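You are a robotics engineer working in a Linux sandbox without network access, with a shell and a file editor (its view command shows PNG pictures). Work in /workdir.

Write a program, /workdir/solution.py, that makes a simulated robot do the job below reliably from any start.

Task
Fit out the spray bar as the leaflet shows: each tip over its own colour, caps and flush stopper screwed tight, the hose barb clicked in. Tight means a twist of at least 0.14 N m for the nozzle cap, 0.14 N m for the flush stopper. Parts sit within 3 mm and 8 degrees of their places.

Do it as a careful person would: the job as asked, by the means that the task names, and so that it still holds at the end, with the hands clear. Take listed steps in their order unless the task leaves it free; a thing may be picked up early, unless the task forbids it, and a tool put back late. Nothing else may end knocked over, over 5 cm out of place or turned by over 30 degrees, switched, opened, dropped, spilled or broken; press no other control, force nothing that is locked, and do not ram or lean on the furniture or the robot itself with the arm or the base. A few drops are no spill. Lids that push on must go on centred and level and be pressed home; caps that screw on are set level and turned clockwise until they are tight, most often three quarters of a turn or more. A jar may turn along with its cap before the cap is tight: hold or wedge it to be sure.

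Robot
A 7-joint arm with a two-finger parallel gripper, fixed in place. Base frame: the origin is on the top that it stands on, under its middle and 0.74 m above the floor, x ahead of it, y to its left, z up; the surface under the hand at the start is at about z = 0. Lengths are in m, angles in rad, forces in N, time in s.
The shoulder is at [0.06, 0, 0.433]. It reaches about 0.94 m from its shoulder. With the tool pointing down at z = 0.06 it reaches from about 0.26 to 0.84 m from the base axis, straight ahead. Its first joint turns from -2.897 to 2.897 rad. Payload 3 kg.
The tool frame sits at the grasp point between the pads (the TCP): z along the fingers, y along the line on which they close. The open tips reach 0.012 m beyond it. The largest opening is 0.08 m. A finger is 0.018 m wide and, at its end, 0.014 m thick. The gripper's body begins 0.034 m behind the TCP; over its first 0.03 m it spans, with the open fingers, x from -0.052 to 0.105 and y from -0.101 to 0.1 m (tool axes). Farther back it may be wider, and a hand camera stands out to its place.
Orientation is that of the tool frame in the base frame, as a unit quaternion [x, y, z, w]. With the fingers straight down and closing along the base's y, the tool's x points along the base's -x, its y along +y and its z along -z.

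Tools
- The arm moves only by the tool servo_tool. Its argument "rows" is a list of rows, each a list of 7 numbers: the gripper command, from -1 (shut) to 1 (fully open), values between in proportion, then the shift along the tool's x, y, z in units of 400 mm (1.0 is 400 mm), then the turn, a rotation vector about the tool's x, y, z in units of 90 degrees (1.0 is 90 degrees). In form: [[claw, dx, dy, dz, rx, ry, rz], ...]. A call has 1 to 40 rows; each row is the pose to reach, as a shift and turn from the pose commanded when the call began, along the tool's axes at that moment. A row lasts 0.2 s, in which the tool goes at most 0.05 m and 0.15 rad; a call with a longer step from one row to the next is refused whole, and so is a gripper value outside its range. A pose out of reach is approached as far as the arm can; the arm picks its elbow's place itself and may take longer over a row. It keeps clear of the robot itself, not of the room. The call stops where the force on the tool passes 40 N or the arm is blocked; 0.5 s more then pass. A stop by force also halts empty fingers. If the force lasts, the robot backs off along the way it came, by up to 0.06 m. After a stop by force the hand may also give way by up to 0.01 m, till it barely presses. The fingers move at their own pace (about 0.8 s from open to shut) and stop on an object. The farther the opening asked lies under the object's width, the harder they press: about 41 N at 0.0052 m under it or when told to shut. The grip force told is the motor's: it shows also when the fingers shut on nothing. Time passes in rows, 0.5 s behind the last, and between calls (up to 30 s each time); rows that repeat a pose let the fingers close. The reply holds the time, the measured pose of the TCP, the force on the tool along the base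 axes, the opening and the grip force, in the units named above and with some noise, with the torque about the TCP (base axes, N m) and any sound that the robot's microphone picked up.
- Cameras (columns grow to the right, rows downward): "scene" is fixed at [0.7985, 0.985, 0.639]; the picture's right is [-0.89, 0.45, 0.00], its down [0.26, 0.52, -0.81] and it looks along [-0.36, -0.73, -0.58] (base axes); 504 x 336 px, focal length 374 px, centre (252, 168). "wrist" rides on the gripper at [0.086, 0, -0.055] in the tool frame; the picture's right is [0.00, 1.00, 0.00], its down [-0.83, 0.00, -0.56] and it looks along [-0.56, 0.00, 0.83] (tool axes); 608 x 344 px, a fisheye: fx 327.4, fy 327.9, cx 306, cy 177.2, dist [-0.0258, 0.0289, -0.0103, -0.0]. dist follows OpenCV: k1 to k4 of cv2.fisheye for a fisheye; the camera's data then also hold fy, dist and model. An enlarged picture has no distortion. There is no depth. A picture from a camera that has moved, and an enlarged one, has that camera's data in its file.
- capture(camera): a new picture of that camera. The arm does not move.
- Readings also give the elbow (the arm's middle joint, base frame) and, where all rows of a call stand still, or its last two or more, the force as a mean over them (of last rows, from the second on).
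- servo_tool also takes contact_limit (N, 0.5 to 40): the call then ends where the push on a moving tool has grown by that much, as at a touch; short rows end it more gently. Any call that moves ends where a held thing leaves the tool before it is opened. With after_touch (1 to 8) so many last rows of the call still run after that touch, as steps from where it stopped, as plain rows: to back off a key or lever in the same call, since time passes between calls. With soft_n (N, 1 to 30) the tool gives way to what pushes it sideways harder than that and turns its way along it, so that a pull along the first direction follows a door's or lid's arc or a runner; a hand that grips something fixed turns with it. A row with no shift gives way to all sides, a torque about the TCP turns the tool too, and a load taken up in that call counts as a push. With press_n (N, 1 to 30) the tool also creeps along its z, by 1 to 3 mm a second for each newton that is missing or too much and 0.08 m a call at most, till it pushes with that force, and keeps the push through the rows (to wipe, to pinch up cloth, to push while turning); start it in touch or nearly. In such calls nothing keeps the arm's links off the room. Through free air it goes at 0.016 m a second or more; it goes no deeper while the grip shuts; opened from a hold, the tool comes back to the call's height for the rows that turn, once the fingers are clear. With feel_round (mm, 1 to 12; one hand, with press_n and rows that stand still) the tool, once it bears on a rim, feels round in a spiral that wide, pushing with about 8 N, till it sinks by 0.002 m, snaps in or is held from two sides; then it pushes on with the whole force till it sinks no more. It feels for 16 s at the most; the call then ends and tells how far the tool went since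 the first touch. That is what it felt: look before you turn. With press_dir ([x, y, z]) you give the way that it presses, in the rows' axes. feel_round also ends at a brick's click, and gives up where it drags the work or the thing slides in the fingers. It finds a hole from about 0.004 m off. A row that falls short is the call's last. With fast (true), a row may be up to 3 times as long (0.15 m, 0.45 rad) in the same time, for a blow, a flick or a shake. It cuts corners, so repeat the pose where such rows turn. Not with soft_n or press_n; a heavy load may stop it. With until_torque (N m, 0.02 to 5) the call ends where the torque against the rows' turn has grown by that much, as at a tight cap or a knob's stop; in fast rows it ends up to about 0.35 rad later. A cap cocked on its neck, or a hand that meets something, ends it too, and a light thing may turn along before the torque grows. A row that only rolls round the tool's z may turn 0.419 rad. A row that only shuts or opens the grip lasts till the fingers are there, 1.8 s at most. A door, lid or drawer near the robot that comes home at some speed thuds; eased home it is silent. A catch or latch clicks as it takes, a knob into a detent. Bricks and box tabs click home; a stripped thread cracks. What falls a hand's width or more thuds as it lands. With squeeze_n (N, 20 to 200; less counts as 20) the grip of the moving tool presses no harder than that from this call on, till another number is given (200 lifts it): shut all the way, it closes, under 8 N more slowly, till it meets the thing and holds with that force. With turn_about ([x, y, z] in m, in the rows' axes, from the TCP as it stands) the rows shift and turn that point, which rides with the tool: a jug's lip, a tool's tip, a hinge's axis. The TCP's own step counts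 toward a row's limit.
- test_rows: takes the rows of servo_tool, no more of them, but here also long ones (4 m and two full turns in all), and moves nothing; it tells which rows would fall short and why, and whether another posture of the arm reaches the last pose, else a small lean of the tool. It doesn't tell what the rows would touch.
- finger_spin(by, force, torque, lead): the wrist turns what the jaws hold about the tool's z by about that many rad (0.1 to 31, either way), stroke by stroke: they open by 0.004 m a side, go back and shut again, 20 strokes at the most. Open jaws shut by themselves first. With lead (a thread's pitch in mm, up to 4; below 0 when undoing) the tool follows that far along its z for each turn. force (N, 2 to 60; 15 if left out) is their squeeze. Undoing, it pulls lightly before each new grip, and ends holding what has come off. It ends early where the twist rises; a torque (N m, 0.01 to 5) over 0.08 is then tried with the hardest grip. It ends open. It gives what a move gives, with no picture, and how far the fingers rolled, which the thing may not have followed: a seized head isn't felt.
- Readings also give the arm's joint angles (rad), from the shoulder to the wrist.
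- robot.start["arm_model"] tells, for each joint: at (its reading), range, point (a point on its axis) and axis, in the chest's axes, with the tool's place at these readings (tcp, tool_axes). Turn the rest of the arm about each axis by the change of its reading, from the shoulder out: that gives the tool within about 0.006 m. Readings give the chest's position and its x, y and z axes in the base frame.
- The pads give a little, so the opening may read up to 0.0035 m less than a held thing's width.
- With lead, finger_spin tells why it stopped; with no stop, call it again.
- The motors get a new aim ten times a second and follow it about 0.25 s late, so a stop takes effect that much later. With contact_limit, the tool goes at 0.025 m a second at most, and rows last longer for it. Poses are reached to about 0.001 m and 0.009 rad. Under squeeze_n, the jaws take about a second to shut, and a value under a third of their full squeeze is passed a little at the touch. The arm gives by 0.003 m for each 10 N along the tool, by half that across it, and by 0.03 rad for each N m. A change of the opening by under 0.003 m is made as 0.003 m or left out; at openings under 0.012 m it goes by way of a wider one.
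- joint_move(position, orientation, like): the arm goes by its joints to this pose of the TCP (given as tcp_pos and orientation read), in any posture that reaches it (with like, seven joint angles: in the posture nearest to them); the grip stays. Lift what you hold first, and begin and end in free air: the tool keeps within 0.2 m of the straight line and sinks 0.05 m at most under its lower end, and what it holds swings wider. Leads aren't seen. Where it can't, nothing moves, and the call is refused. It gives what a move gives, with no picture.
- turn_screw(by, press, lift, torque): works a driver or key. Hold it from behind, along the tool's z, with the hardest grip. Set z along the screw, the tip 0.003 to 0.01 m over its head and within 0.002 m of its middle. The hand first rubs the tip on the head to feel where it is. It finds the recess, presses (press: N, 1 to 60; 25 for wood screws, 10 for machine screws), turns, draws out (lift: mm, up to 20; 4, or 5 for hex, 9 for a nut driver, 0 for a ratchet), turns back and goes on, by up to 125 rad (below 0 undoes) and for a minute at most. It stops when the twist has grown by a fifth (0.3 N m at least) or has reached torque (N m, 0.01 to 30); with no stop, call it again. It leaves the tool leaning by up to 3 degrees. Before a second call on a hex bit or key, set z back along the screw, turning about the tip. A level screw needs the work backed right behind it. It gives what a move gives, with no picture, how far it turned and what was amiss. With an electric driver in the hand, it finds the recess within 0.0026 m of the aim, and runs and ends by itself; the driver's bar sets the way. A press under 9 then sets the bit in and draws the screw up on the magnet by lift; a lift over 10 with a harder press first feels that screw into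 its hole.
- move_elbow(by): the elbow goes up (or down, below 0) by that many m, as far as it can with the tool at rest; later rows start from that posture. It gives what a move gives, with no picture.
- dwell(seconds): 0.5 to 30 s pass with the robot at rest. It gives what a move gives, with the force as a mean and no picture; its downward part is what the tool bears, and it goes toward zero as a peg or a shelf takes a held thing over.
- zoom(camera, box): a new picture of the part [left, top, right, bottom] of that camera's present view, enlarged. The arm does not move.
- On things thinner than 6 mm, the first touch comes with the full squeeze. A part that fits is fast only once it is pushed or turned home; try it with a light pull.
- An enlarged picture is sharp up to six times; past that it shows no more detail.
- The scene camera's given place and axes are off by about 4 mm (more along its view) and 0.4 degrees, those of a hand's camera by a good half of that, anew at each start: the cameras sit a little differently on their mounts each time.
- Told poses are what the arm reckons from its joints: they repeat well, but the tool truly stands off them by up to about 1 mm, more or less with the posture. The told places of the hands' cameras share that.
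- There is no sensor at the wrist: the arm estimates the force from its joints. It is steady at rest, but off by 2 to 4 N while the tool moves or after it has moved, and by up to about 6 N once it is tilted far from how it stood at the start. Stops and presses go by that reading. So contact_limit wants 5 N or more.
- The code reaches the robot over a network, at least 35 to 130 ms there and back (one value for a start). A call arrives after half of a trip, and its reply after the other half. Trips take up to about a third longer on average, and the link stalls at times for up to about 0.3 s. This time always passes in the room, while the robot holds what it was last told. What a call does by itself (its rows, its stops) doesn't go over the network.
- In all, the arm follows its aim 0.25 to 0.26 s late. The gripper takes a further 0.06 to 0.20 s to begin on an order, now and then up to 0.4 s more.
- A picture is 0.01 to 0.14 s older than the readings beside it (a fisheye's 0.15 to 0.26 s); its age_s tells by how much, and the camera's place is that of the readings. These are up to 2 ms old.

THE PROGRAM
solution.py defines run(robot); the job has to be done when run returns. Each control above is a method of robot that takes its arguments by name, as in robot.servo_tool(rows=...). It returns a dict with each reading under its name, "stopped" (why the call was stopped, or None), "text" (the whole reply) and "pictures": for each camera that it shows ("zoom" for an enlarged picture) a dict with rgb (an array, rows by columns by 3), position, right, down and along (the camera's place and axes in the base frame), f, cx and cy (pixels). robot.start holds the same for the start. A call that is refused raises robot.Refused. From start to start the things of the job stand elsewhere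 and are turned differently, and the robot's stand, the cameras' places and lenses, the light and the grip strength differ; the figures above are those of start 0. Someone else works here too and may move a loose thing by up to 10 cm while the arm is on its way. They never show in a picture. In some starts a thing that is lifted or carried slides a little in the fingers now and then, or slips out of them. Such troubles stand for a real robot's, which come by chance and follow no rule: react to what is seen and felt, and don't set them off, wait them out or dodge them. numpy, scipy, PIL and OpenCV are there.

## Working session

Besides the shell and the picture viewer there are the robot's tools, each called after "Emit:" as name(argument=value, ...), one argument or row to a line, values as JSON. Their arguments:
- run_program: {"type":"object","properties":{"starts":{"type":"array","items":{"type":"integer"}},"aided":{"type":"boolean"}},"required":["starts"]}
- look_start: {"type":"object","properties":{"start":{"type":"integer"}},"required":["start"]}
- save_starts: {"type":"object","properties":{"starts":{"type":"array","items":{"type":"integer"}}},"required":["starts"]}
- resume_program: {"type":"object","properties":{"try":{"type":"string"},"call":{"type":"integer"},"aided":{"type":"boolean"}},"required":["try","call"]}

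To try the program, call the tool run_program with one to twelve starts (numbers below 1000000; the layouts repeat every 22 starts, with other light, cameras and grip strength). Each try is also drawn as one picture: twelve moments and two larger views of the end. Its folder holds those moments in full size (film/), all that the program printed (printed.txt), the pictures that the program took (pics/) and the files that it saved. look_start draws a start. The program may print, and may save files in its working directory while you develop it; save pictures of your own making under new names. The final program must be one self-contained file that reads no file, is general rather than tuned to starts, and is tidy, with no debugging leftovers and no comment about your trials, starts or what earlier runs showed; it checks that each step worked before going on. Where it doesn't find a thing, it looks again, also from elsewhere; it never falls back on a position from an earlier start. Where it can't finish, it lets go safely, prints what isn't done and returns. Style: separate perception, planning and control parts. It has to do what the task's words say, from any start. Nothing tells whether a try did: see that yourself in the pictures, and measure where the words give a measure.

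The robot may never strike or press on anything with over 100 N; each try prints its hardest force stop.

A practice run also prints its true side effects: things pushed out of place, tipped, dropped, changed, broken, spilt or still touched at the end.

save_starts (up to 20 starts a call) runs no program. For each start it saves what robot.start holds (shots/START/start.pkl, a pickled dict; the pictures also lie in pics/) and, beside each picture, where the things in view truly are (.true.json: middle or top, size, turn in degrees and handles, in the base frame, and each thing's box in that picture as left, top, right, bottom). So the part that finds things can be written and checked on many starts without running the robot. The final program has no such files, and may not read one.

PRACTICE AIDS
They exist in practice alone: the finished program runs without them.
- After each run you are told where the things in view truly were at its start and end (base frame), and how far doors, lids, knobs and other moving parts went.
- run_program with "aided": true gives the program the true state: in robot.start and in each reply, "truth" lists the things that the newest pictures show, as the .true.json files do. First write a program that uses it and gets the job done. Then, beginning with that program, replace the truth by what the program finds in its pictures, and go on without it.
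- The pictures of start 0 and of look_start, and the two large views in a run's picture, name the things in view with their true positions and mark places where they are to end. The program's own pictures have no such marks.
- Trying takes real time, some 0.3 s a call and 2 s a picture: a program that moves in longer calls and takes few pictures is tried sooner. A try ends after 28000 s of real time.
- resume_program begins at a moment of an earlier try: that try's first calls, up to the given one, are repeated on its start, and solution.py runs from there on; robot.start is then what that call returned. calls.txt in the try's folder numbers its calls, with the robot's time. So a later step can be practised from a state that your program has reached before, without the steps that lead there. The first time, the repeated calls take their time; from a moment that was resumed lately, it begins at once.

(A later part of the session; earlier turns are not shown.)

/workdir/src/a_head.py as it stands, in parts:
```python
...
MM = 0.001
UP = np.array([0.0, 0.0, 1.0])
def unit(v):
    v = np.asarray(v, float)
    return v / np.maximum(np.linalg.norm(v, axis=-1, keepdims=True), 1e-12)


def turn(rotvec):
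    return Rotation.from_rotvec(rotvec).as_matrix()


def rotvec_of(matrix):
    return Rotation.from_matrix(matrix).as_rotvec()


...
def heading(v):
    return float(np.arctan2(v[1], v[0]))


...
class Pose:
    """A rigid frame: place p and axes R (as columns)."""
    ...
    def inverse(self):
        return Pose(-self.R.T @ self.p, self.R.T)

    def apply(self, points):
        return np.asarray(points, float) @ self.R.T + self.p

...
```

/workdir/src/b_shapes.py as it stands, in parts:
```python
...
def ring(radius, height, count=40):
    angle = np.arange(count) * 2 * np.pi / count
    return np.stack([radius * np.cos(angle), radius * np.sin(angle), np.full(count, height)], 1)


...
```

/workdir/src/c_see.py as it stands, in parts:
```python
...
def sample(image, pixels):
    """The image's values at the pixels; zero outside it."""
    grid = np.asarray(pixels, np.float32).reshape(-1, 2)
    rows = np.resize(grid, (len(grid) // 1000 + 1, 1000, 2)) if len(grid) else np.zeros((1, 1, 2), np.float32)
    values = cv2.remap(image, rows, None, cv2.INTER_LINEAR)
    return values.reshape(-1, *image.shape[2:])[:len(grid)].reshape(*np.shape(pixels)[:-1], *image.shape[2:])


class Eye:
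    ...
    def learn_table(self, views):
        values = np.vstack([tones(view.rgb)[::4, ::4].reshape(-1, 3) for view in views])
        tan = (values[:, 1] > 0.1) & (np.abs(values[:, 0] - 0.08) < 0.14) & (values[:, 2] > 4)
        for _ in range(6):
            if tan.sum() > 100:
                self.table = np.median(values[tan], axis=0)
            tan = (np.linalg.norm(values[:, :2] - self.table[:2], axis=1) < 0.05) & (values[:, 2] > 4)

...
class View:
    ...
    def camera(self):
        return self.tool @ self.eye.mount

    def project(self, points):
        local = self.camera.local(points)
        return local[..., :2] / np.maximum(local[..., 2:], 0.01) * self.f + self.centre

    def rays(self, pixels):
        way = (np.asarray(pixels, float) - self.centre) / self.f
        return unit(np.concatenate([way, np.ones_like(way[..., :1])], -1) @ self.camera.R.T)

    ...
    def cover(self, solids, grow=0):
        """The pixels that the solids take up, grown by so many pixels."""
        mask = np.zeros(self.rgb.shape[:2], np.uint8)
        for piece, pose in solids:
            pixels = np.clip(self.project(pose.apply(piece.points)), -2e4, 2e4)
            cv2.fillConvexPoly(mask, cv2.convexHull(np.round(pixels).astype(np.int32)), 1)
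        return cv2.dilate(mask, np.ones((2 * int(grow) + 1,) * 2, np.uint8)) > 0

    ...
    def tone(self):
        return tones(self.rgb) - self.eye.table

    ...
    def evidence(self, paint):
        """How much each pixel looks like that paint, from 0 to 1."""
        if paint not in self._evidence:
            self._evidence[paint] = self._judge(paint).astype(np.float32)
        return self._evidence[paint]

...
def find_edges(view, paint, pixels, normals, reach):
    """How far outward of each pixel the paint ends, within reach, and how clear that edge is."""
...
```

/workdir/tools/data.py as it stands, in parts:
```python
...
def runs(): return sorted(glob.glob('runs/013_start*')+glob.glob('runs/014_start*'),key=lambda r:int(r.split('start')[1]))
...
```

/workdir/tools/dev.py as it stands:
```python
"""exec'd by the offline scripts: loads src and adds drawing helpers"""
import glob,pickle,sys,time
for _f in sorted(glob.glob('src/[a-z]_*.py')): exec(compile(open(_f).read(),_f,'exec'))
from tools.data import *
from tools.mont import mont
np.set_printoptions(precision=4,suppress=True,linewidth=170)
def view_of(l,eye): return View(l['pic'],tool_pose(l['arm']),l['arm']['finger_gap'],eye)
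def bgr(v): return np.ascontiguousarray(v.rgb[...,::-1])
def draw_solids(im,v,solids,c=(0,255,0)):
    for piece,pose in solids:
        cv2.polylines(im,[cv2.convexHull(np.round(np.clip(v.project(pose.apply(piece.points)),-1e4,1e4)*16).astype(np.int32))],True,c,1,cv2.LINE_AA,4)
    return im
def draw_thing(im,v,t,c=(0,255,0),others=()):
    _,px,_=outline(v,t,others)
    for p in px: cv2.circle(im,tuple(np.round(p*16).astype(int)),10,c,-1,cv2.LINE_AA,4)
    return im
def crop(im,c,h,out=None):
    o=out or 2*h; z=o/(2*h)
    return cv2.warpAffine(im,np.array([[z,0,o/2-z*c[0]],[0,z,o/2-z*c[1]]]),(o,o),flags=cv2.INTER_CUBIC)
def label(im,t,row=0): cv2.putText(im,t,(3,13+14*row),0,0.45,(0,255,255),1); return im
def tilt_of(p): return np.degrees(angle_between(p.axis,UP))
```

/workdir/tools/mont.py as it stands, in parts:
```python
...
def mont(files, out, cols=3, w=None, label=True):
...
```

```bash
cd /workdir && cat tools/data.py tools/layouts.py exp/lib1.py exp/e6.py exp/e5.py; cat /tmp/f.py; ls runs
```

```text
import glob,pickle
def runs(): return sorted(glob.glob('runs/013_start*')+glob.glob('runs/014_start*'),key=lambda r:int(r.split('start')[1]))
def log(r): return pickle.load(open(r+'/log.pkl','rb'))
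import json,pickle,numpy as np,glob
def things(s):
    T=[]
    for c in('scene','wrist'):
        for t in json.load(open(f'shots/{s}/pics/000_{c}.true.json'))['things']:
            if not any(u['name']==t['name'] and np.linalg.norm(np.array(u['centre'])-t['centre'])<0.004 for u in T): T.append(t)
    return T
def start(s): return pickle.load(open(f'shots/{s}/start.pkl','rb'))
def frame(s):
    S=np.array([t['centre'][:2] for t in things(s) if 'seal' in t['name']])
    if len(S)<3: return None,None
    S=S[np.argsort(np.linalg.norm(S,axis=1))]
    u=S[-1]-S[0]; a=np.round(np.arctan2(u[1],u[0])/(np.pi/4))*np.pi/4
    return S.mean(0),a
if __name__=='__main__':
  for s in range(22):
    T=things(s); o,a=frame(s)
    if o is None: print(s,len(T),np.round(start(s)['tcp_pos'],2),[(t['name'][:12],t['centre'][:2]) for t in T if 'orange' in t['name'] or 'leaf' in t['name']]); continue
    R=np.array([[np.cos(a),np.sin(a)],[-np.sin(a),np.cos(a)]])
    bar=o+R.T@[-0.32,-0.02]; st=start(s)
    print(s,len(T),'ang',round(np.degrees(a)),'bar',np.round(bar,2),'tcp',np.round(st['tcp_pos'],2),'rel',np.round(R@(np.array(st['tcp_pos'][:2])-bar),2),'base in bar',np.round(R@(-bar),2),st['orientation'])
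import pickle
np.set_printoptions(precision=4, suppress=True, linewidth=160)
CAMP=np.array([0.086,0,-0.055]); CAMA=np.array([-0.561,0,0.8278])
def extra(l):
    keys=('clock','tcp_pos','orientation','wrist_force','moment','finger_gap','finger_force','joint angles','elbow','chest position','chest axes','joints allow','truth')
    return [x for x in l['text'].split('\n') if not x.startswith(keys)]
class A:
    def __init__(s,robot):
        s.r=robot; s.last=robot.start; s.log=[]; s.K=Kinematics(pickle.loads(START0)); s.truth=robot.start.get('truth')
        s.grip=1.0 if robot.start['finger_gap']>0.075 else (-1.0 if robot.start['finger_force']>5 else robot.start['finger_gap']/0.04-1)
        s.goal=s.pose
    @property
    def pose(s): return Pose(np.array(s.last['tcp_pos']),Rotation.from_quat(s.last['orientation']).as_matrix())
    @property
    def q(s): return np.array(s.last['joint angles'])
    def row(s,T):
        d=s.pose.inverse()@T
        return [float(s.grip)]+list(d.p/0.4)+list(rotvec_of(d.R)/(np.pi/2))
    def go(s,T,step=0.045,astep=0.14,hold=0,**kw):
        d,a=s.pose.gap_to(T); n=max(1,int(np.ceil(d/step)),int(np.ceil(a/astep)))
        P=[s.pose.towards(T,k/n) for k in range(1,n+1)]+[T]*hold
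        return s.path(P,**kw)
    def path(s,P,**kw):
        s.goal=P[-1]
        for i in range(0,len(P),40):
            t=time.time(); s.last=s.r.servo_tool(rows=[s.row(T) for T in P[i:i+40]],**kw); s.dt=time.time()-t
            if s.last['stopped']: break
        return s.last
    def jaws(s,gap,**kw):
        s.grip=max(-1,min(1,gap/0.04-1)); s.last=s.r.servo_tool(rows=[[s.grip,0,0,0,0,0,0]],**kw)
    def jm(s,T,seed=None):
        q,ok=s.K.inverse([T],seed)
        if not ok[0]: print('no ik'); return False
        s.goal=T; t=time.time(); c=s.last['clock']; q0=s.q
        try: s.last=s.r.joint_move(position=list(T.p),orientation=list(Rotation.from_matrix(T.R).as_quat()),like=list(q[0]))
        except s.r.Refused as e: print('refused',e); return False
        s.info=('dq',round(np.abs(q[0]-q0).max(),2),'qerr',round(np.abs(s.q-q[0]).max(),3),'T',round(s.last['clock']-c,1),'real',round(time.time()-t,1))
        return True
    def show(s,tag=''):
        l=s.last
        print(tag,'t',l['clock'],'p',s.pose.p,'err',np.round((s.pose.p-s.goal.p)*1000,1),np.round(rotvec_of(s.pose.R@s.goal.R.T),3),'F',l['wrist_force'],'M',l['moment'],'gap',l['finger_gap'],l['finger_force'],l['stopped'] or '',extra(l) or '')
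    def lookpose(s,target,yaw,dist,pitch=0.0):
        R=tool_axes(yaw,pitch); return Pose(np.array(target)-R@(CAMP+CAMA*dist),R)
    def zoom(s,box,cam='wrist',tag=''):
        time.sleep(0.3)
        r=s.r.zoom(camera=cam,box=[float(b) for b in box]); s.log.append(dict(pic=dict(r['pictures']['zoom']),tag=tag,arm=dict(s.last),truth=r.get('truth')))
        if r.get('truth'): s.truth=r['truth']
        return r['pictures']['zoom']
    def wzoom(s,P,half,tag=''):
        d=s.pose.local(P)-CAMP; v=np.array([d[1],d@[-0.8278,0,-0.561],d@CAMA]); th=angle_between(v,UP); u=unit(v[:2])*th*327.4
        h=327.4*half/np.linalg.norm(v); c=np.array([306,177.2])+u; c=np.clip(c,h,[608-h,344-h])
        return s.zoom([c[0]-h,c[1]-h,c[0]+h,c[1]+h],tag=tag)
    def szoom(s,p,half,tag=''):
        c=pickle.loads(START0)['scene'] if 'scene' not in s.r.start['pictures'] else s.r.start['pictures']['scene']
        d=np.array(p)-c['position']; z=d@c['along']
        u=c['cx']+c['f']*(d@c['right'])/z; v=c['cy']+c['f']*(d@c['down'])/z; h=half*c['f']/z
        return s.zoom([max(0,u-1.5*h),max(0,v-h),min(504,u+1.5*h),min(336,v+h)],'scene',tag)
    def save(s): pickle.dump(s.log,open('log.pkl','wb'))
START0=pickle.dumps({'arm_model': {'at': [0.59114, -0.49567, 0.05184, 2.7365, 0.03159, 0.90111, 0.6175], 'range': [[-2.86234, 2.86234], [-1.72788, 1.72788], [-2.86234, 2.86234], [0.10472, 3.03687], [-2.86234, 2.86234], [-0.57596, 3.12414], [-3.64774, 2.07694]], 'point': [[0.06, 0.0, 0.0], [0.06, 0.0, 0.0], [-0.0648, -0.0838, 0.278], [-0.007, -0.0398, 0.3172], [0.2787, 0.1661, 0.1432], [0.2787, 0.1661, 0.1432], [0.3504, 0.217, 0.0362]], 'axis': [[0.0, 0.0, 1.0], [-0.5573, 0.8303, 0.0], [-0.395, -0.2651, 0.8796], [-0.5944, 0.8038, -0.0246], [0.6391, 0.4535, -0.6212], [-0.5786, 0.8156, 0.0002], [-0.0006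, -0.0002, -1.0]], 'slides': [False, False, False, False, False, False, False], 'tcp': [0.3503, 0.2169, -0.0638], 'tool_axes': [[-1.0, 0.0005, 0.0006], [0.0005, 1.0, -0.0002], [-0.0006, -0.0002, -1.0]]}, 'chest position': [-0.0002, 0.0002, 0.4331], 'chest axes': [[1.0, -0.0002, 0.0], [0.0002, 1.0, 0.0], [0.0, 0.0, 1.0]], 'orientation': [0.0, 1.0, 0.0, 0.0], 'scene': {'position': [0.7985, 0.985, 0.639], 'right': [-0.894, 0.4481, 0.0], 'down': [0.26, 0.5186, -0.8145], 'along': [-0.365, -0.7282, -0.5801], 'f': 374.3, 'cx': 252.0, 'cy': 168.0, 'age_s': 0.087}})
BIAS=np.array([0.0005,0.0007,-0.0003])
PORT={k:np.array(v)+BIAS for k,v in dict(P=(0.4345,0.271,0.078),G=(0.4982,0.3347,0.078),Y=(0.3706,0.2073,0.078),I=(0.5535,0.3899,0.0645),F=(0.3155,0.1521,0.0645)).items()}
def tell(a,name,near=None):
    t=[x for x in a.truth if name in x['name']]
    if near is not None and t: t=[min(t,key=lambda x:np.linalg.norm(np.array(x['centre'])-near))]
    print('   truth',[{k:v for k,v in x.items() if k not in('box','size')} for x in t])
def exact(a,T):
    a.go(T)
    for _ in range(2):
        if a.pose.gap_to(T)[0]>0.0003: a.go(T)
def pick(a,T,opening,shut=0.0,tag='',**kw):
    a.jaws(opening); a.jm(T.shifted([0,0,0.11])); exact(a,T.shifted([0,0,0.012])); a.go(T,contact_limit=6); a.show('down')
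    a.jaws(shut,**kw); a.show('shut'); a.go(T.shifted([0,0,0.12])); a.show('lift'); a.wzoom(T.shifted([0,0,0.12]).apply([0,0,0.018]),0.026,tag+' held')
def run(robot):
    a=A(robot); a.K=Kinematics(robot.start); seen=[]
    def note():
        for t in a.truth or []:
            if not any(u['name']==t['name'] and np.linalg.norm(np.array(u['centre'])-t['centre'])<0.004 for u in seen): seen.append(t)
    note()
    a.go(Pose(np.array([*a.pose.p[:2],0.42]),a.pose.R)); a.jaws(0.01)
    def station(P,dist,yaws,pitches=(-34,-22,-10,2)):
        C=[(y,p) for y in yaws for p in pitches]; T=[a.lookpose(P,y,dist,np.radians(p)) for y,p in C]
        q,ok=a.K.inverse(T,margin=0.15)
        cost=[abs(p+34)/20+0.3*np.abs(qq-a.q).max()+(0 if o and t.p[2]>0.31 and np.hypot(t.p[0]-0.06,t.p[1])>0.22 else 99) for (y,p),qq,o,t in zip(C,q,ok,T)]
        k=int(np.argmin(cost)); 
        if cost[k]<50: a.jm(T[k],q[k])
    station(np.array([0.45,0,0]),0.62,[np.pi])
    for box in([0,0,344,344],[264,0,608,344]): a.zoom(box,tag='over'); note()
    a.jaws(0.08)
    S=np.array([t['centre'] for t in seen if 'seal' in t['name']]); O=[np.array(t['centre']) for t in seen if 'orange' in t['name']]
    if len(S)>=2:
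        S=S[np.argsort(np.linalg.norm(S,axis=1))]; ang=np.round(heading(S[-1]-S[0])/(np.pi/4))*np.pi/4; bar=S.mean(0)-0.32*flat(ang)-0.02*flat(ang+np.pi/2); bar[2]=0
    else:
        c=np.mean([t['centre'] for t in seen if 'leaflet' not in t['name']],0); ang=np.round((heading(c)+0.3)/(np.pi/4))*np.pi/4; bar=c*[1,1,0]
    done=set()
    for u in(0,0.28,-0.26):
        P=bar+u*flat(ang)-0.02*flat(ang+np.pi/2)
        station(P,0.46,ang+np.arange(8)*np.pi/4); a.zoom([132,0,476,344],tag='survey'); note()
        for i,t in enumerate(seen):
            if i in done or 'leaflet' in t['name'] or np.linalg.norm(np.array(t['centre'])-P)>0.21: continue
            key=t['name'] if 'strainer' not in t['name'] and 'cap' not in t['name'] else i
            if key in done: continue
            done|={i,key}; a.wzoom(np.array(t['centre']),0.055,tag=t['name'])
    S=np.array([t['centre'] for t in seen if 'seal' in t['name']])
    if len(S)==3:
        S=S[np.argsort(np.linalg.norm(S,axis=1))]; ang=np.round(heading(S[-1]-S[0])/(np.pi/4))*np.pi/4; bar=S.mean(0)-0.32*flat(ang)-0.02*flat(ang+np.pi/2); bar[2]=0
        a.jaws(0.06); a.jm(Pose(bar+[0,0,0.33],tool_axes(ang+np.pi/2)))
        for u,y,p in((0,90,-30),(0,180,-10),(0,0,10),(0,-90,-10),(0.168,0,-15),(-0.168,0,-15)):
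            P=bar+u*flat(ang)+[0,0,0.077 if u==0 else 0.064]
            if a.jm(a.lookpose(P,ang+np.radians(y),0.18,np.radians(p))): a.wzoom(P,0.03,tag='port %g'%u)
    else: print('seals',len(S))
    a.log.append(dict(tag='all',truth=seen,bar=bar,ang=ang,start={k:v for k,v in robot.start.items()})); a.save()
def run(robot):
    a=A(robot); P=PORT['P']
    a.last=robot.dwell(seconds=0.5); a.grip=-1
    a.show('start'); print(a.q)
    tot=0
    for k in range(22):
        d=0.1 if k<3 else 0.04
        rows=[[-1,0,0,0,0,0,d/(np.pi/2)]]*3
        a.last=robot.servo_tool(rows=rows); tot+=d
        print('%.2f'%tot, 'yaw %.1f'%np.degrees(heading(a.pose.R[:,0])), a.last['moment'], a.last['wrist_force'], extra(a.last)[1:], a.last['stopped'])
        if k%4==3: a.wzoom(a.pose.apply([0,0,0.015]),0.03,'cap on'); tell(a,'cap',P)
        if a.last['moment'][2]<-0.75: break
    a.jaws(0.056); a.last=robot.dwell(seconds=0.5); a.show('open')
    a.wzoom(a.pose.apply([0,0,0.015]),0.03,'cap on'); tell(a,'cap',P)
    a.save()
exec(open('tools/dev.py').read())
K={'nozzle strainer':STRAINER,'rubber seal':SEAL,'nozzle cap':CAP,'hose barb':BARB,'flush stopper':STOPPER,**{p+' nozzle tip':k for p,k in TIPS.items()}}
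ims=[];res={}
for r in runs():
    L=log(r); eye=Eye(L[-1]['start']); eye.learn_table([view_of(l,eye) for l in L if l['tag']=='survey'][:1])
    for l in L:
        if l['tag'] not in K: continue
        v=view_of(l,eye); k=K[l['tag']]
        t=min([t for t in L[-1]['truth'] if t['name']==l['tag']],key=lambda t:np.linalg.norm(v.project(np.array(t['centre']))-304))
        fl=t['foot_top_z'][0] if t['tilt']==0 else 0
        t0=time.time(); s=search(v,k,resting_poses(k,[*t['centre'][:2],fl]),0.015); t1=time.time()
        f=fit(v,s,[0.005,0.005,0.002,0.1,0.1,0.2]); t2=time.time()
        res.setdefault(k.name,[]).append([s.match,f.match,tilt_of(f.pose)-t['tilt'],(f.floor-fl)*1000,t1-t0,t2-t1])
        if f.match<0.8 or s.match<0.75 or abs(tilt_of(f.pose)-t['tilt'])>5:
            ims.append(label(crop(draw_thing(bgr(v),v,f),v.project(f.middle),150,220),'%s %.2f %.2f %.0f/%d'%(r[-2:],s.match,f.match,tilt_of(f.pose),t['tilt'])))
for k,x in res.items(): print(k,len(x),*np.round(np.percentile(x,[0,50,100],axis=0).T,2))
print(len(ims)); mont(ims[:42],'/tmp/m.png',7)
002_start1
004_start0
005_start0
006_start0
007_start0
008_start0
009_start0
010_start0
011_start0
012_start22
012_start25
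012_start33
013_start44
013_start45
013_start46
013_start47
013_start48
013_start49
013_start50
013_start51
013_start52
013_start53
013_start54
014_start55
014_start56
014_start57
014_start58
014_start59
014_start60
014_start61
014_start62
014_start63
014_start64
014_start65
```

View /workdir/start0/pics/000_scene.png

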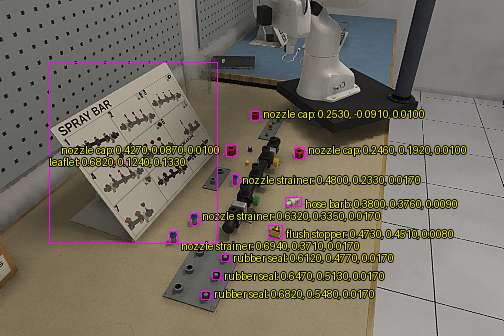

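```bash
cd /workdir && export PYTHONPATH=$PYTHONPATH:. && cat tools/mont.py && cat > /tmp/a.py <<'E'
exec(open('tools/dev.py').read())
ims=[]
for r in [runs()[0],runs()[6]]:
    L=log(r); eye=Eye(L[-1]['start'])
    for l in L:
        if l['tag'] in('over','survey'): ims.append(bgr(view_of(l,eye)))
    ims.append(bgr(view_of([l for l in L if l['tag']=='port 0'][0],eye)))
mont(ims,'/tmp/m.png',3)
print([l['tag'] for l in L])
print(L[-1]['truth'][:3])
E
python3 /tmp/a.py
```

```text
import sys, cv2, numpy as np
def mont(files, out, cols=3, w=None, label=True):
    ims=[cv2.imread(f) if isinstance(f,str) else f for f in files]
    if w: ims=[cv2.resize(i,(w,int(i.shape[0]*w/i.shape[1])),interpolation=cv2.INTER_AREA if w<i.shape[1] else cv2.INTER_CUBIC) for i in ims]
    H=max(i.shape[0] for i in ims); W=max(i.shape[1] for i in ims)
    rows=(len(ims)+cols-1)//cols
    M=np.zeros((rows*H,cols*W,3),np.uint8)
    for k,i in enumerate(ims):
        r,c=divmod(k,cols)
        M[r*H:r*H+i.shape[0],c*W:c*W+i.shape[1]]=i
        if label and isinstance(files[k],str):
            cv2.putText(M,files[k][-28:],(c*W+3,r*H+12),0,0.4,(0,255,255),1)
    cv2.imwrite(out,M)
if __name__=="__main__":
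    out=sys.argv[1]; cols=int(sys.argv[2]); w=int(sys.argv[3]) or None
    mont(sys.argv[4:],out,cols,w)
['over', 'over', 'survey', 'nozzle strainer', 'green nozzle tip', 'nozzle strainer', 'nozzle cap', 'flush stopper', 'survey', 'rubber seal', 'nozzle strainer', 'survey', 'purple nozzle tip', 'yellow nozzle tip', 'nozzle cap', 'nozzle cap', 'hose barb', 'orange nozzle tip', 'port 0', 'port 0', 'port 0', 'port 0', 'port 0.168', 'port -0.168', 'all']
[{'name': 'nozzle strainer', 'centre': [0.623, 0.217, 0.017], 'size': [0.017, 0.017, 0.033], 'yaw': 140.0, 'tilt': 0, 'foot_top_z': [0.0, 0.033]}, {'name': 'rubber seal', 'centre': [0.682, 0.548, 0.017], 'size': [0.017, 0.017, 0.003], 'yaw': -135.0, 'tilt': 0, 'foot_top_z': [0.015, 0.018]}, {'name': 'green nozzle tip', 'centre': [0.458, 0.153, 0.008], 'size': [0.017, 0.017, 0.015], 'yaw': 0.0, 'tilt': 0, 'foot_top_z': [0.0, 0.015]}]
```

View /tmp/m.png

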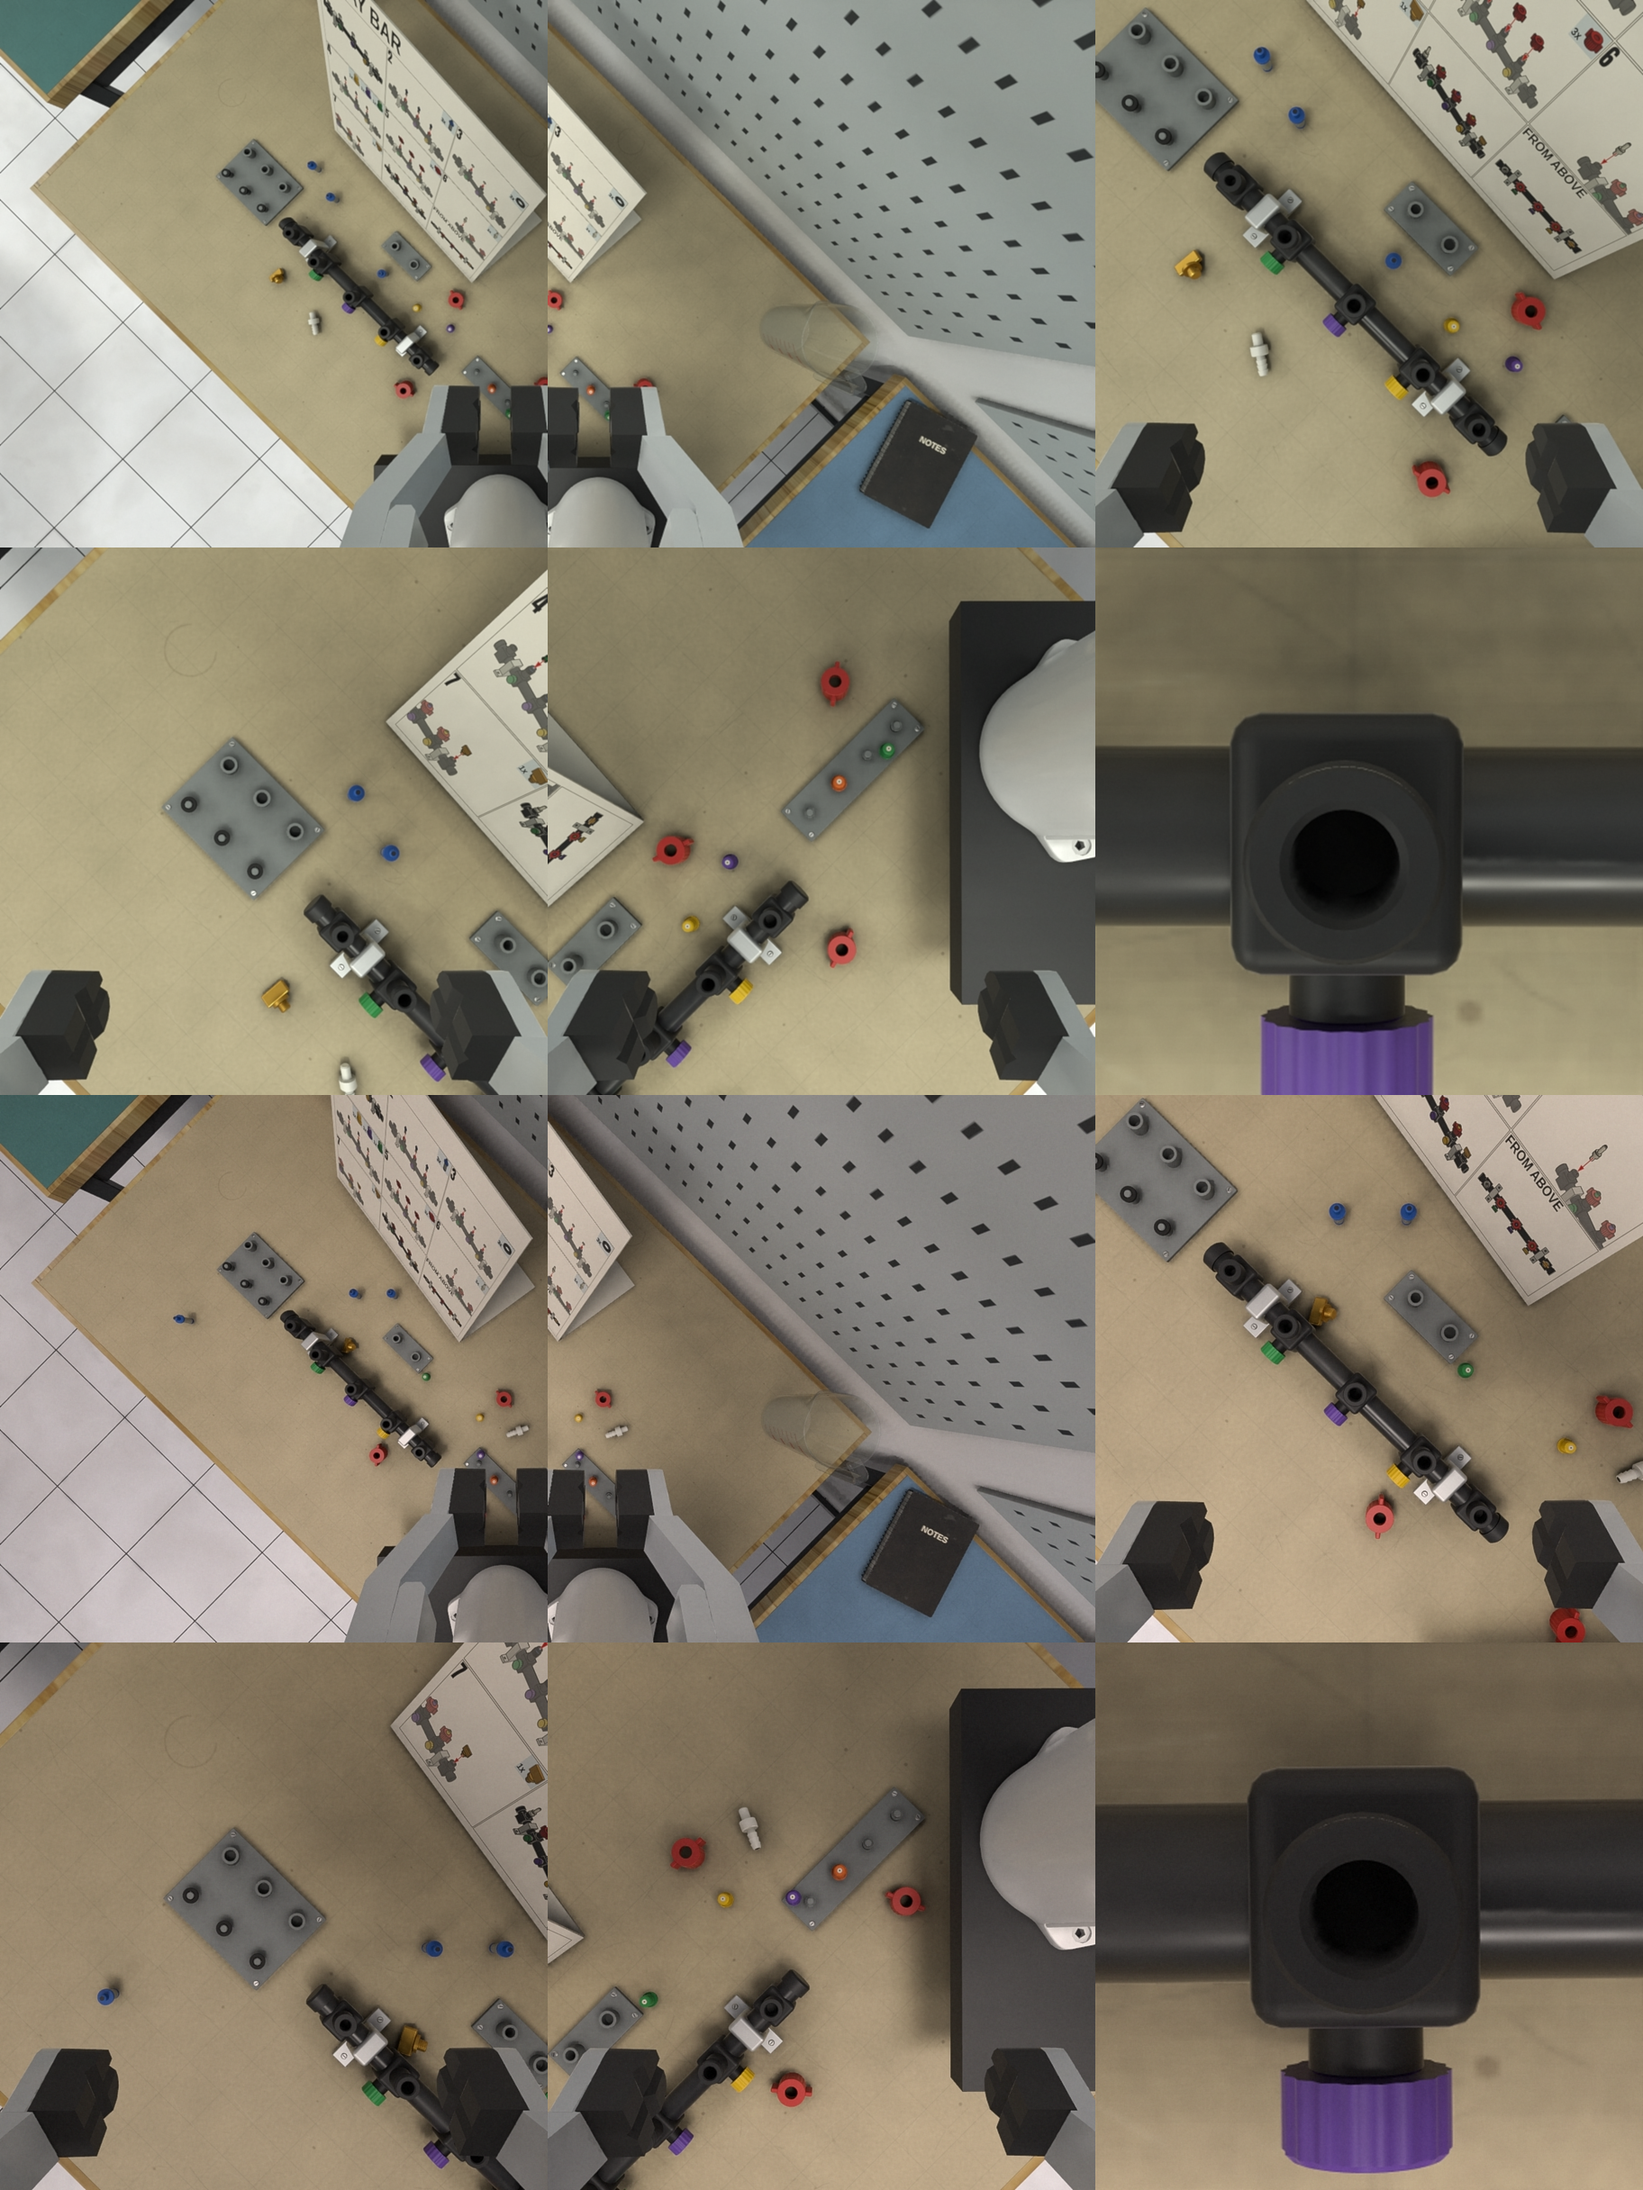

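```bash
cd /workdir && export PYTHONPATH=$PYTHONPATH:. && cat > src/d_find.py <<'E'


@dataclass(eq=False)
class Bar:
    pose: Pose
    paints: dict             # each nozzle's knob colour
    offsets: dict            # how far each port was seen off its nominal place

    def mouth(self, port, depth=0.0):
        """The point on a port's axis, so many mm under its rim."""
        return self.pose.apply(np.array([port.along, 0, port.top - depth]) * MM) + self.offsets.get(port, 0)

    @property
    def solids(self):
        return [(piece, self.pose) for piece in BAR_PIECES]

    @property
    def level(self):
        return self.pose.p[2]


def from_above(views, points, image_of):
    """The mean of what the views show at the points, and whether any of them shows it."""
    total, count = 0.0, 0.0
    for view in views:
        seen = (~view.cover(view.fingers, 3)).astype(np.float32)
        pixels = view.project(points)
        total, count = total + sample(image_of(view) * seen, pixels), count + sample(seen, pixels)
    return (total / np.maximum(count, 0.5)).astype(np.float32), count > 0.5


def level_grid(middle, half, cell):
    ticks = np.arange(-round(half / cell), round(half / cell) + 1) * cell
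    return middle + np.stack([*np.meshgrid(ticks, ticks), np.zeros((len(ticks),) * 2)], -1)


def find_bar(views):
    """Finds the long dark body with three coloured knobs on one side, to about a centimetre."""
    cell, paints = 4 * MM, [paint for paint in HUES if paint in TIPS]
    grid, local = level_grid(np.array([0, 0, 0.04]), 1.1, cell), level_grid(np.zeros(3), 0.24, cell)
    dark, _ = from_above(views, grid, lambda v: v.evidence("dark"))
    colour, _ = from_above(views, grid, lambda v: np.max([v.evidence(paint) for paint in paints], axis=0))
    best = (0.0, None)
    for angle in np.radians(np.arange(0, 360, 2)):
        x, y, _ = np.moveaxis(local @ turn(angle * UP), -1, 0)
        body = (np.abs(x) < 0.2) & (np.abs(y) < 0.012)
        beside = (np.abs(x) < 0.235) & (np.abs(np.abs(y) - 0.03) < 0.01) | (np.abs(np.abs(x) - 0.225) < 0.012) & (np.abs(y) < 0.02)
        knobs = np.any([np.hypot(x - p.along * MM, y - KNOB[1]) < 0.007 for p in NOZZLES], axis=0)
        score = (cv2.filter2D(dark, -1, body / body.sum() - beside / beside.sum())
                 + cv2.filter2D(colour, -1, 0.5 * knobs / knobs.sum()))
        _, top, _, (u, v) = cv2.minMaxLoc(score)
        if top > best[0]:
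            best = (top, Pose(grid[v, u] * [1, 1, 0], turn(angle * UP)))
    return Bar(best[1], {}, {}) if best[0] > 0.75 else None


def read_knob(views, bar, port):
    patch = level_grid(bar.pose.apply(KNOB + [port.along * MM, 0, 0.008]), 0.008, MM)
    shares = {paint: from_above(views, patch, lambda v: v.evidence(paint))[0].mean() for paint in TIPS}
    paint = max(shares, key=shares.get)
    return paint if shares[paint] > 0.25 else None


@dataclass(eq=False)
class Sighting:
    """A port's bore as one view shows it: its middle in the camera's axes."""
    view: View
    port: Port
    place: np.ndarray


def find_bore(view, bar, port, reach):
    """Finds the black disc of an empty port within reach of where it should be."""
    middle, circle = bar.mouth(port, CHAMFER), ring(port.bore * MM, 0, 72)
    grid = level_grid(middle, reach + 10 * MM, 0.25 * MM)
    radius = np.linalg.norm(level_grid(np.zeros(3), 9 * MM, 0.25 * MM), axis=-1) / MM - port.bore
    disc, rim = radius < 0, (radius > 0.3) & (radius < 2.5)
    light = np.minimum(sample(view.tone[..., 2], view.project(grid)), -0.9)
    _, contrast, _, (u, v) = cv2.minMaxLoc(cv2.filter2D(light, -1, rim / rim.sum() - disc / disc.sum()))
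    middle, scale = grid[v, u], view.scale(middle)
    for span in (1.2 * MM, 0.6 * MM, 0.4 * MM):
        pixels = view.project(middle + circle)
        along = unit(np.roll(pixels, -1, 0) - np.roll(pixels, 1, 0))
        normals = along[:, ::-1] * [1, -1]
        normals *= np.sign(np.sum(normals * (pixels - pixels.mean(0))))
        offsets, clear = find_edges(view, "bore", pixels, normals, span * scale)
        J = np.column_stack([normals, np.sum(normals * (pixels - pixels.mean(0)), axis=1)]) * clear[:, None]
        move = least_squares(lambda m: J @ m - offsets * clear, np.zeros(3), loss="cauchy", f_scale=0.1 * MM * scale).x
        distance = np.linalg.norm(middle - view.camera.p) / (1 + move[2])
        middle = view.camera.p + distance * view.rays(view.project(middle) + move[:2])
    agreed = np.mean((clear > 0.5) & (np.abs(J @ move - offsets * clear) < 0.25 * MM * scale))
    return Sighting(view, port, view.camera.local(middle)) if contrast > 0.2 and agreed > 0.5 else None


def calibrate(eye, bar, sightings):
    """Finds the camera's true seat on the hand together with the bar's place, from bores seen from many sides."""
    def unpack(x):
        mount = eye.told @ Pose(x[:3], turn(x[3:6]))
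        pose = Pose(bar.pose.p * [1, 1, 0] + x[6:9], turn(x[9] * UP) @ bar.pose.R)
        return mount, Bar(pose, bar.paints, dict(zip(PORTS, x[10:].reshape(-1, 3))))

    def misfit(x):
        mount, trial = unpack(x)
        errors = [x / spread]
        for s in sightings:
            place = (s.view.tool @ mount).local(trial.mouth(s.port, CHAMFER))
            errors.append((place[:2] / place[2] - s.place[:2] / s.place[2]) * place[2] / (0.2 * MM))
            errors.append([(place[2] - s.place[2]) / (0.02 * place[2])])
        return np.concatenate(errors)

    spread = np.concatenate([[2 * MM] * 3, [0.005] * 3, [0.05, 0.05, 1 * MM, 0.2], [0.25 * MM] * 3 * len(PORTS)])
    solution = least_squares(misfit, np.zeros(len(spread)), x_scale=spread, loss="soft_l1", f_scale=2.0)
    eye.mount, bar = unpack(solution.x)
    return bar, solution.fun[len(spread):].reshape(-1, 3)
E
cat > /tmp/a.py <<'E'
exec(open('tools/dev.py').read())
ims=[];out={}
for r in runs():
    L=log(r); eye=Eye(L[-1]['start']); V=[view_of(l,eye) for l in L if l['tag']=='over']; eye.learn_table(V)
    t0=time.time(); bar=find_bar(V); t1=time.time()
    if bar is None: print(r,'no bar'); continue
    knobs=[read_knob(V,bar,p) for p in NOZZLES]
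    S=[]
    for l in L:
        if l['tag'].startswith('port'):
            p={0:NOZZLES[1],0.168:INLET,-0.168:FLUSH}[float(l['tag'][5:])]
            s=find_bore(view_of(l,eye),bar,p,0.014)
            if s: S.append(s)
            else: ims.append(bgr(view_of(l,eye)))
    b2,res=calibrate(eye,bar,S); d=eye.told.inverse()@eye.mount
    print(r[-2:],'%.1fs'%(t1-t0),[k and k[0] for k in knobs],len(S),'coarse err',np.round((bar.pose.p-b2.pose.p)[:2]*1000),'hd %.2f'%np.degrees(heading(b2.pose.R[:,0])),'z %.2f'%(b2.level*1000),'mount',np.round(d.p*1000,1),np.round(rotvec_of(d.R)*1000,1),'res %.2f'%(0.2*np.sqrt(np.mean(res[:,:2]**2))),np.round(res[:,2]*2,1))
    out[r]=(eye.mount.p,eye.mount.R,b2.pose.p,b2.pose.R)
pickle.dump(out,open('/tmp/calib.pkl','wb'))
if ims: mont(ims[:12],'/tmp/m.png',4,300)
E
python3 /tmp/a.py
```

```text
44 3.1s ['y', 'p', 'g'] 6 coarse err [-7.  3.] hd 45.16 z -0.02 mount [ 2.6 -3.2  3.7] [2.9 2.4 0. ] res 0.09 [-2.5  1.6  1.4  1.3  2.4  0.8]
45 3.1s ['y', 'p', 'g'] 6 coarse err [ 2. -2.] hd 44.89 z -0.69 mount [-0.5  1.5  1. ] [-1.7 -0.5 -0.2] res 0.16 [-4.1  0.9  0.5  1.   2.   0.7]
46 3.1s ['y', 'p', 'g'] 6 coarse err [2. 3.] hd 0.03 z -1.24 mount [ 1.8 -0.2  3.6] [0.2 1.8 0.2] res 0.16 [-3.9  1.5  1.4  1.5  2.6  1.3]
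47 2.9s ['y', 'p', 'g'] 6 coarse err [ 7. -6.] hd 45.17 z -0.10 mount [-0.5  3.1 -0.2] [-2.9 -0.6 -0.1] res 0.13 [-4.8  0.6  0.3  0.5  1.2  0.3]
48 3.0s ['y', 'p', 'g'] 6 coarse err [-2. -2.] hd 45.03 z -0.62 mount [ 0.1 -0.7  1.2] [0.8 0.1 0.1] res 0.22 [-5.8  1.   0.7  1.2  2.1  0.8]
49 3.1s ['y', 'p', 'g'] 6 coarse err [ 1. -8.] hd 44.84 z -0.43 mount [-0.4  2.2 -0.8] [-2.2 -0.3 -0.1] res 0.11 [-5.2  0.3  0.3  0.3  1.1 -0. ]
50 3.1s ['y', 'p', 'g'] 6 coarse err [ 1. -0.] hd 44.98 z -1.12 mount [ 0.2 -0.6  3.1] [ 0.6  0.2 -0.2] res 0.16 [-5.   1.7  1.4  1.5  2.2  1.4]
51 3.2s ['y', 'p', 'g'] 5 coarse err [4. 1.] hd -0.04 z 0.15 mount [1.4 0.7 1.5] [-0.8  1.5  0.1] res 0.08 [-3.4  1.1  1.1  1.2  2.3]
52 3.0s ['y', 'p', 'g'] 6 coarse err [ 2. -5.] hd 45.01 z -0.37 mount [-1.1 -0.5  0.2] [ 0.5 -1.2  0. ] res 0.07 [-0.8  0.1 -0.1  0.1  1.2 -0.3]
53 3.0s ['y', 'p', 'g'] 6 coarse err [-2.  1.] hd 0.01 z -0.46 mount [ 1.   0.6 -2. ] [-0.6  1.   0. ] res 0.15 [-6.2 -0.1 -0.2  0.2  0.9 -0.4]
54 3.1s ['y', 'p', 'g'] 6 coarse err [ 3. -2.] hd 45.12 z -0.46 mount [-0.8  0.1  2.4] [-0.1 -0.9  0. ] res 0.10 [-4.5  1.4  1.5  1.5  2.2  0.9]
55 3.0s ['y', 'p', 'g'] 5 coarse err [2. 0.] hd 0.08 z -0.36 mount [ 1.1 -0.7  1.7] [ 0.7  1.1 -0. ] res 0.08 [-4.9  1.5  1.2  1.3  2.5]
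56 3.0s ['y', 'p', 'g'] 6 coarse err [4. 8.] hd -45.00 z -0.59 mount [ 1.1 -0.2  3. ] [0.2 1.2 0.1] res 0.13 [-5.6  1.6  1.5  1.5  2.5  1.3]
57 2.9s ['y', 'p', 'g'] 6 coarse err [4. 3.] hd -0.02 z -0.34 mount [ 0.4  1.1 -0.5] [-1.2  0.5 -0. ] res 0.06 [-4.1  0.2  0.1  0.5  1.4 -0.1]
58 2.8s ['y', 'p', 'g'] 6 coarse err [ 1. -7.] hd 44.98 z -0.15 mount [-1.2  1.5  3.1] [-1.5 -1.2 -0. ] res 0.14 [-4.4  1.5  1.3  1.4  2.6  1.2]
59 2.7s ['y', 'p', 'g'] 5 coarse err [ 4. -4.] hd 45.17 z -0.67 mount [-0.4  0.8  2.5] [-0.9 -0.4 -0.1] res 0.11 [-2.9  1.4  1.3  1.6  2.6]
60 2.7s ['y', 'p', 'g'] 6 coarse err [6. 2.] hd 45.01 z -0.05 mount [-1.3  3.   5.5] [-2.8 -1.4 -0.1] res 0.08 [-3.6  1.7  1.8  2.   2.9  1.3]
61 2.7s ['y', 'p', 'g'] 6 coarse err [ 2. -6.] hd 45.02 z -0.34 mount [-0.2 -0.6  2.1] [ 0.7 -0.2 -0. ] res 0.05 [-3.7  1.3  1.   1.3  2.2  0.8]
62 2.9s ['y', 'p', 'g'] 6 coarse err [-4. -1.] hd 0.01 z -0.07 mount [-0.8 -1.4 -1.8] [ 1.5 -0.9 -0. ] res 0.05 [-5.6  0.  -0.3  0.   0.9 -0.3]
63 3.2s ['y', 'p', 'g'] 5 coarse err [ 5. -2.] hd 44.87 z -0.12 mount [-1.8  1.1  1.4] [-1.3 -1.9  0.1] res 0.16 [-4.4  1.2  1.2  1.3  2.1]
64 3.1s ['y', 'p', 'g'] 6 coarse err [ 2. -6.] hd 45.01 z -0.17 mount [-1.9  1.2  1. ] [-1.3 -2.1  0.1] res 0.14 [-4.   0.7  0.8  1.2  1.9  0.4]
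65 3.1s ['y', 'p', 'g'] 6 coarse err [ 2. -6.] hd 45.03 z -0.25 mount [-1.9  0.8  1.6] [-0.9 -2.   0. ] res 0.08 [-3.9  0.9  1.   1.2  2.3  0.7]
```

```bash
cd /workdir && export PYTHONPATH=$PYTHONPATH:. && cat > /tmp/a.py <<'E'
exec(open('tools/dev.py').read())
ims=[];C=pickle.load(open('/tmp/calib.pkl','rb'))
for r in [runs()[i] for i in (4,9,16)]:
    L=log(r); eye=Eye(L[-1]['start']); V=[view_of(l,eye) for l in L if l['tag']=='over']; eye.learn_table(V)
    c=C[r]; eye.mount=Pose(c[0],c[1]); bar=Bar(Pose(c[2],c[3]),{},{})
    for l in L:
        if l['tag'].startswith('port'):
            p={0:NOZZLES[1],0.168:INLET,-0.168:FLUSH}[float(l['tag'][5:])]
            v=view_of(l,eye); s=find_bore(v,bar,p,0.014); m=v.camera.apply(s.place)
            im=np.clip(bgr(v).astype(float)*3.5,0,255).astype(np.uint8)
            for q in v.project(m+ring(p.bore*MM,0,24)): cv2.circle(im,tuple(np.round(q*16).astype(int)),16,(0,255,0),-1,cv2.LINE_AA,4)
            for q in v.project(bar.mouth(p)+ring((p.bore+1.2)*MM,0,24)): cv2.circle(im,tuple(np.round(q*16).astype(int)),16,(0,0,255),-1,cv2.LINE_AA,4)
            ims.append(crop(im,v.project(m),140,280))
mont(ims,'/tmp/m.png',6)
E
python3 /tmp/a.py
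```

```text
(no output)
```

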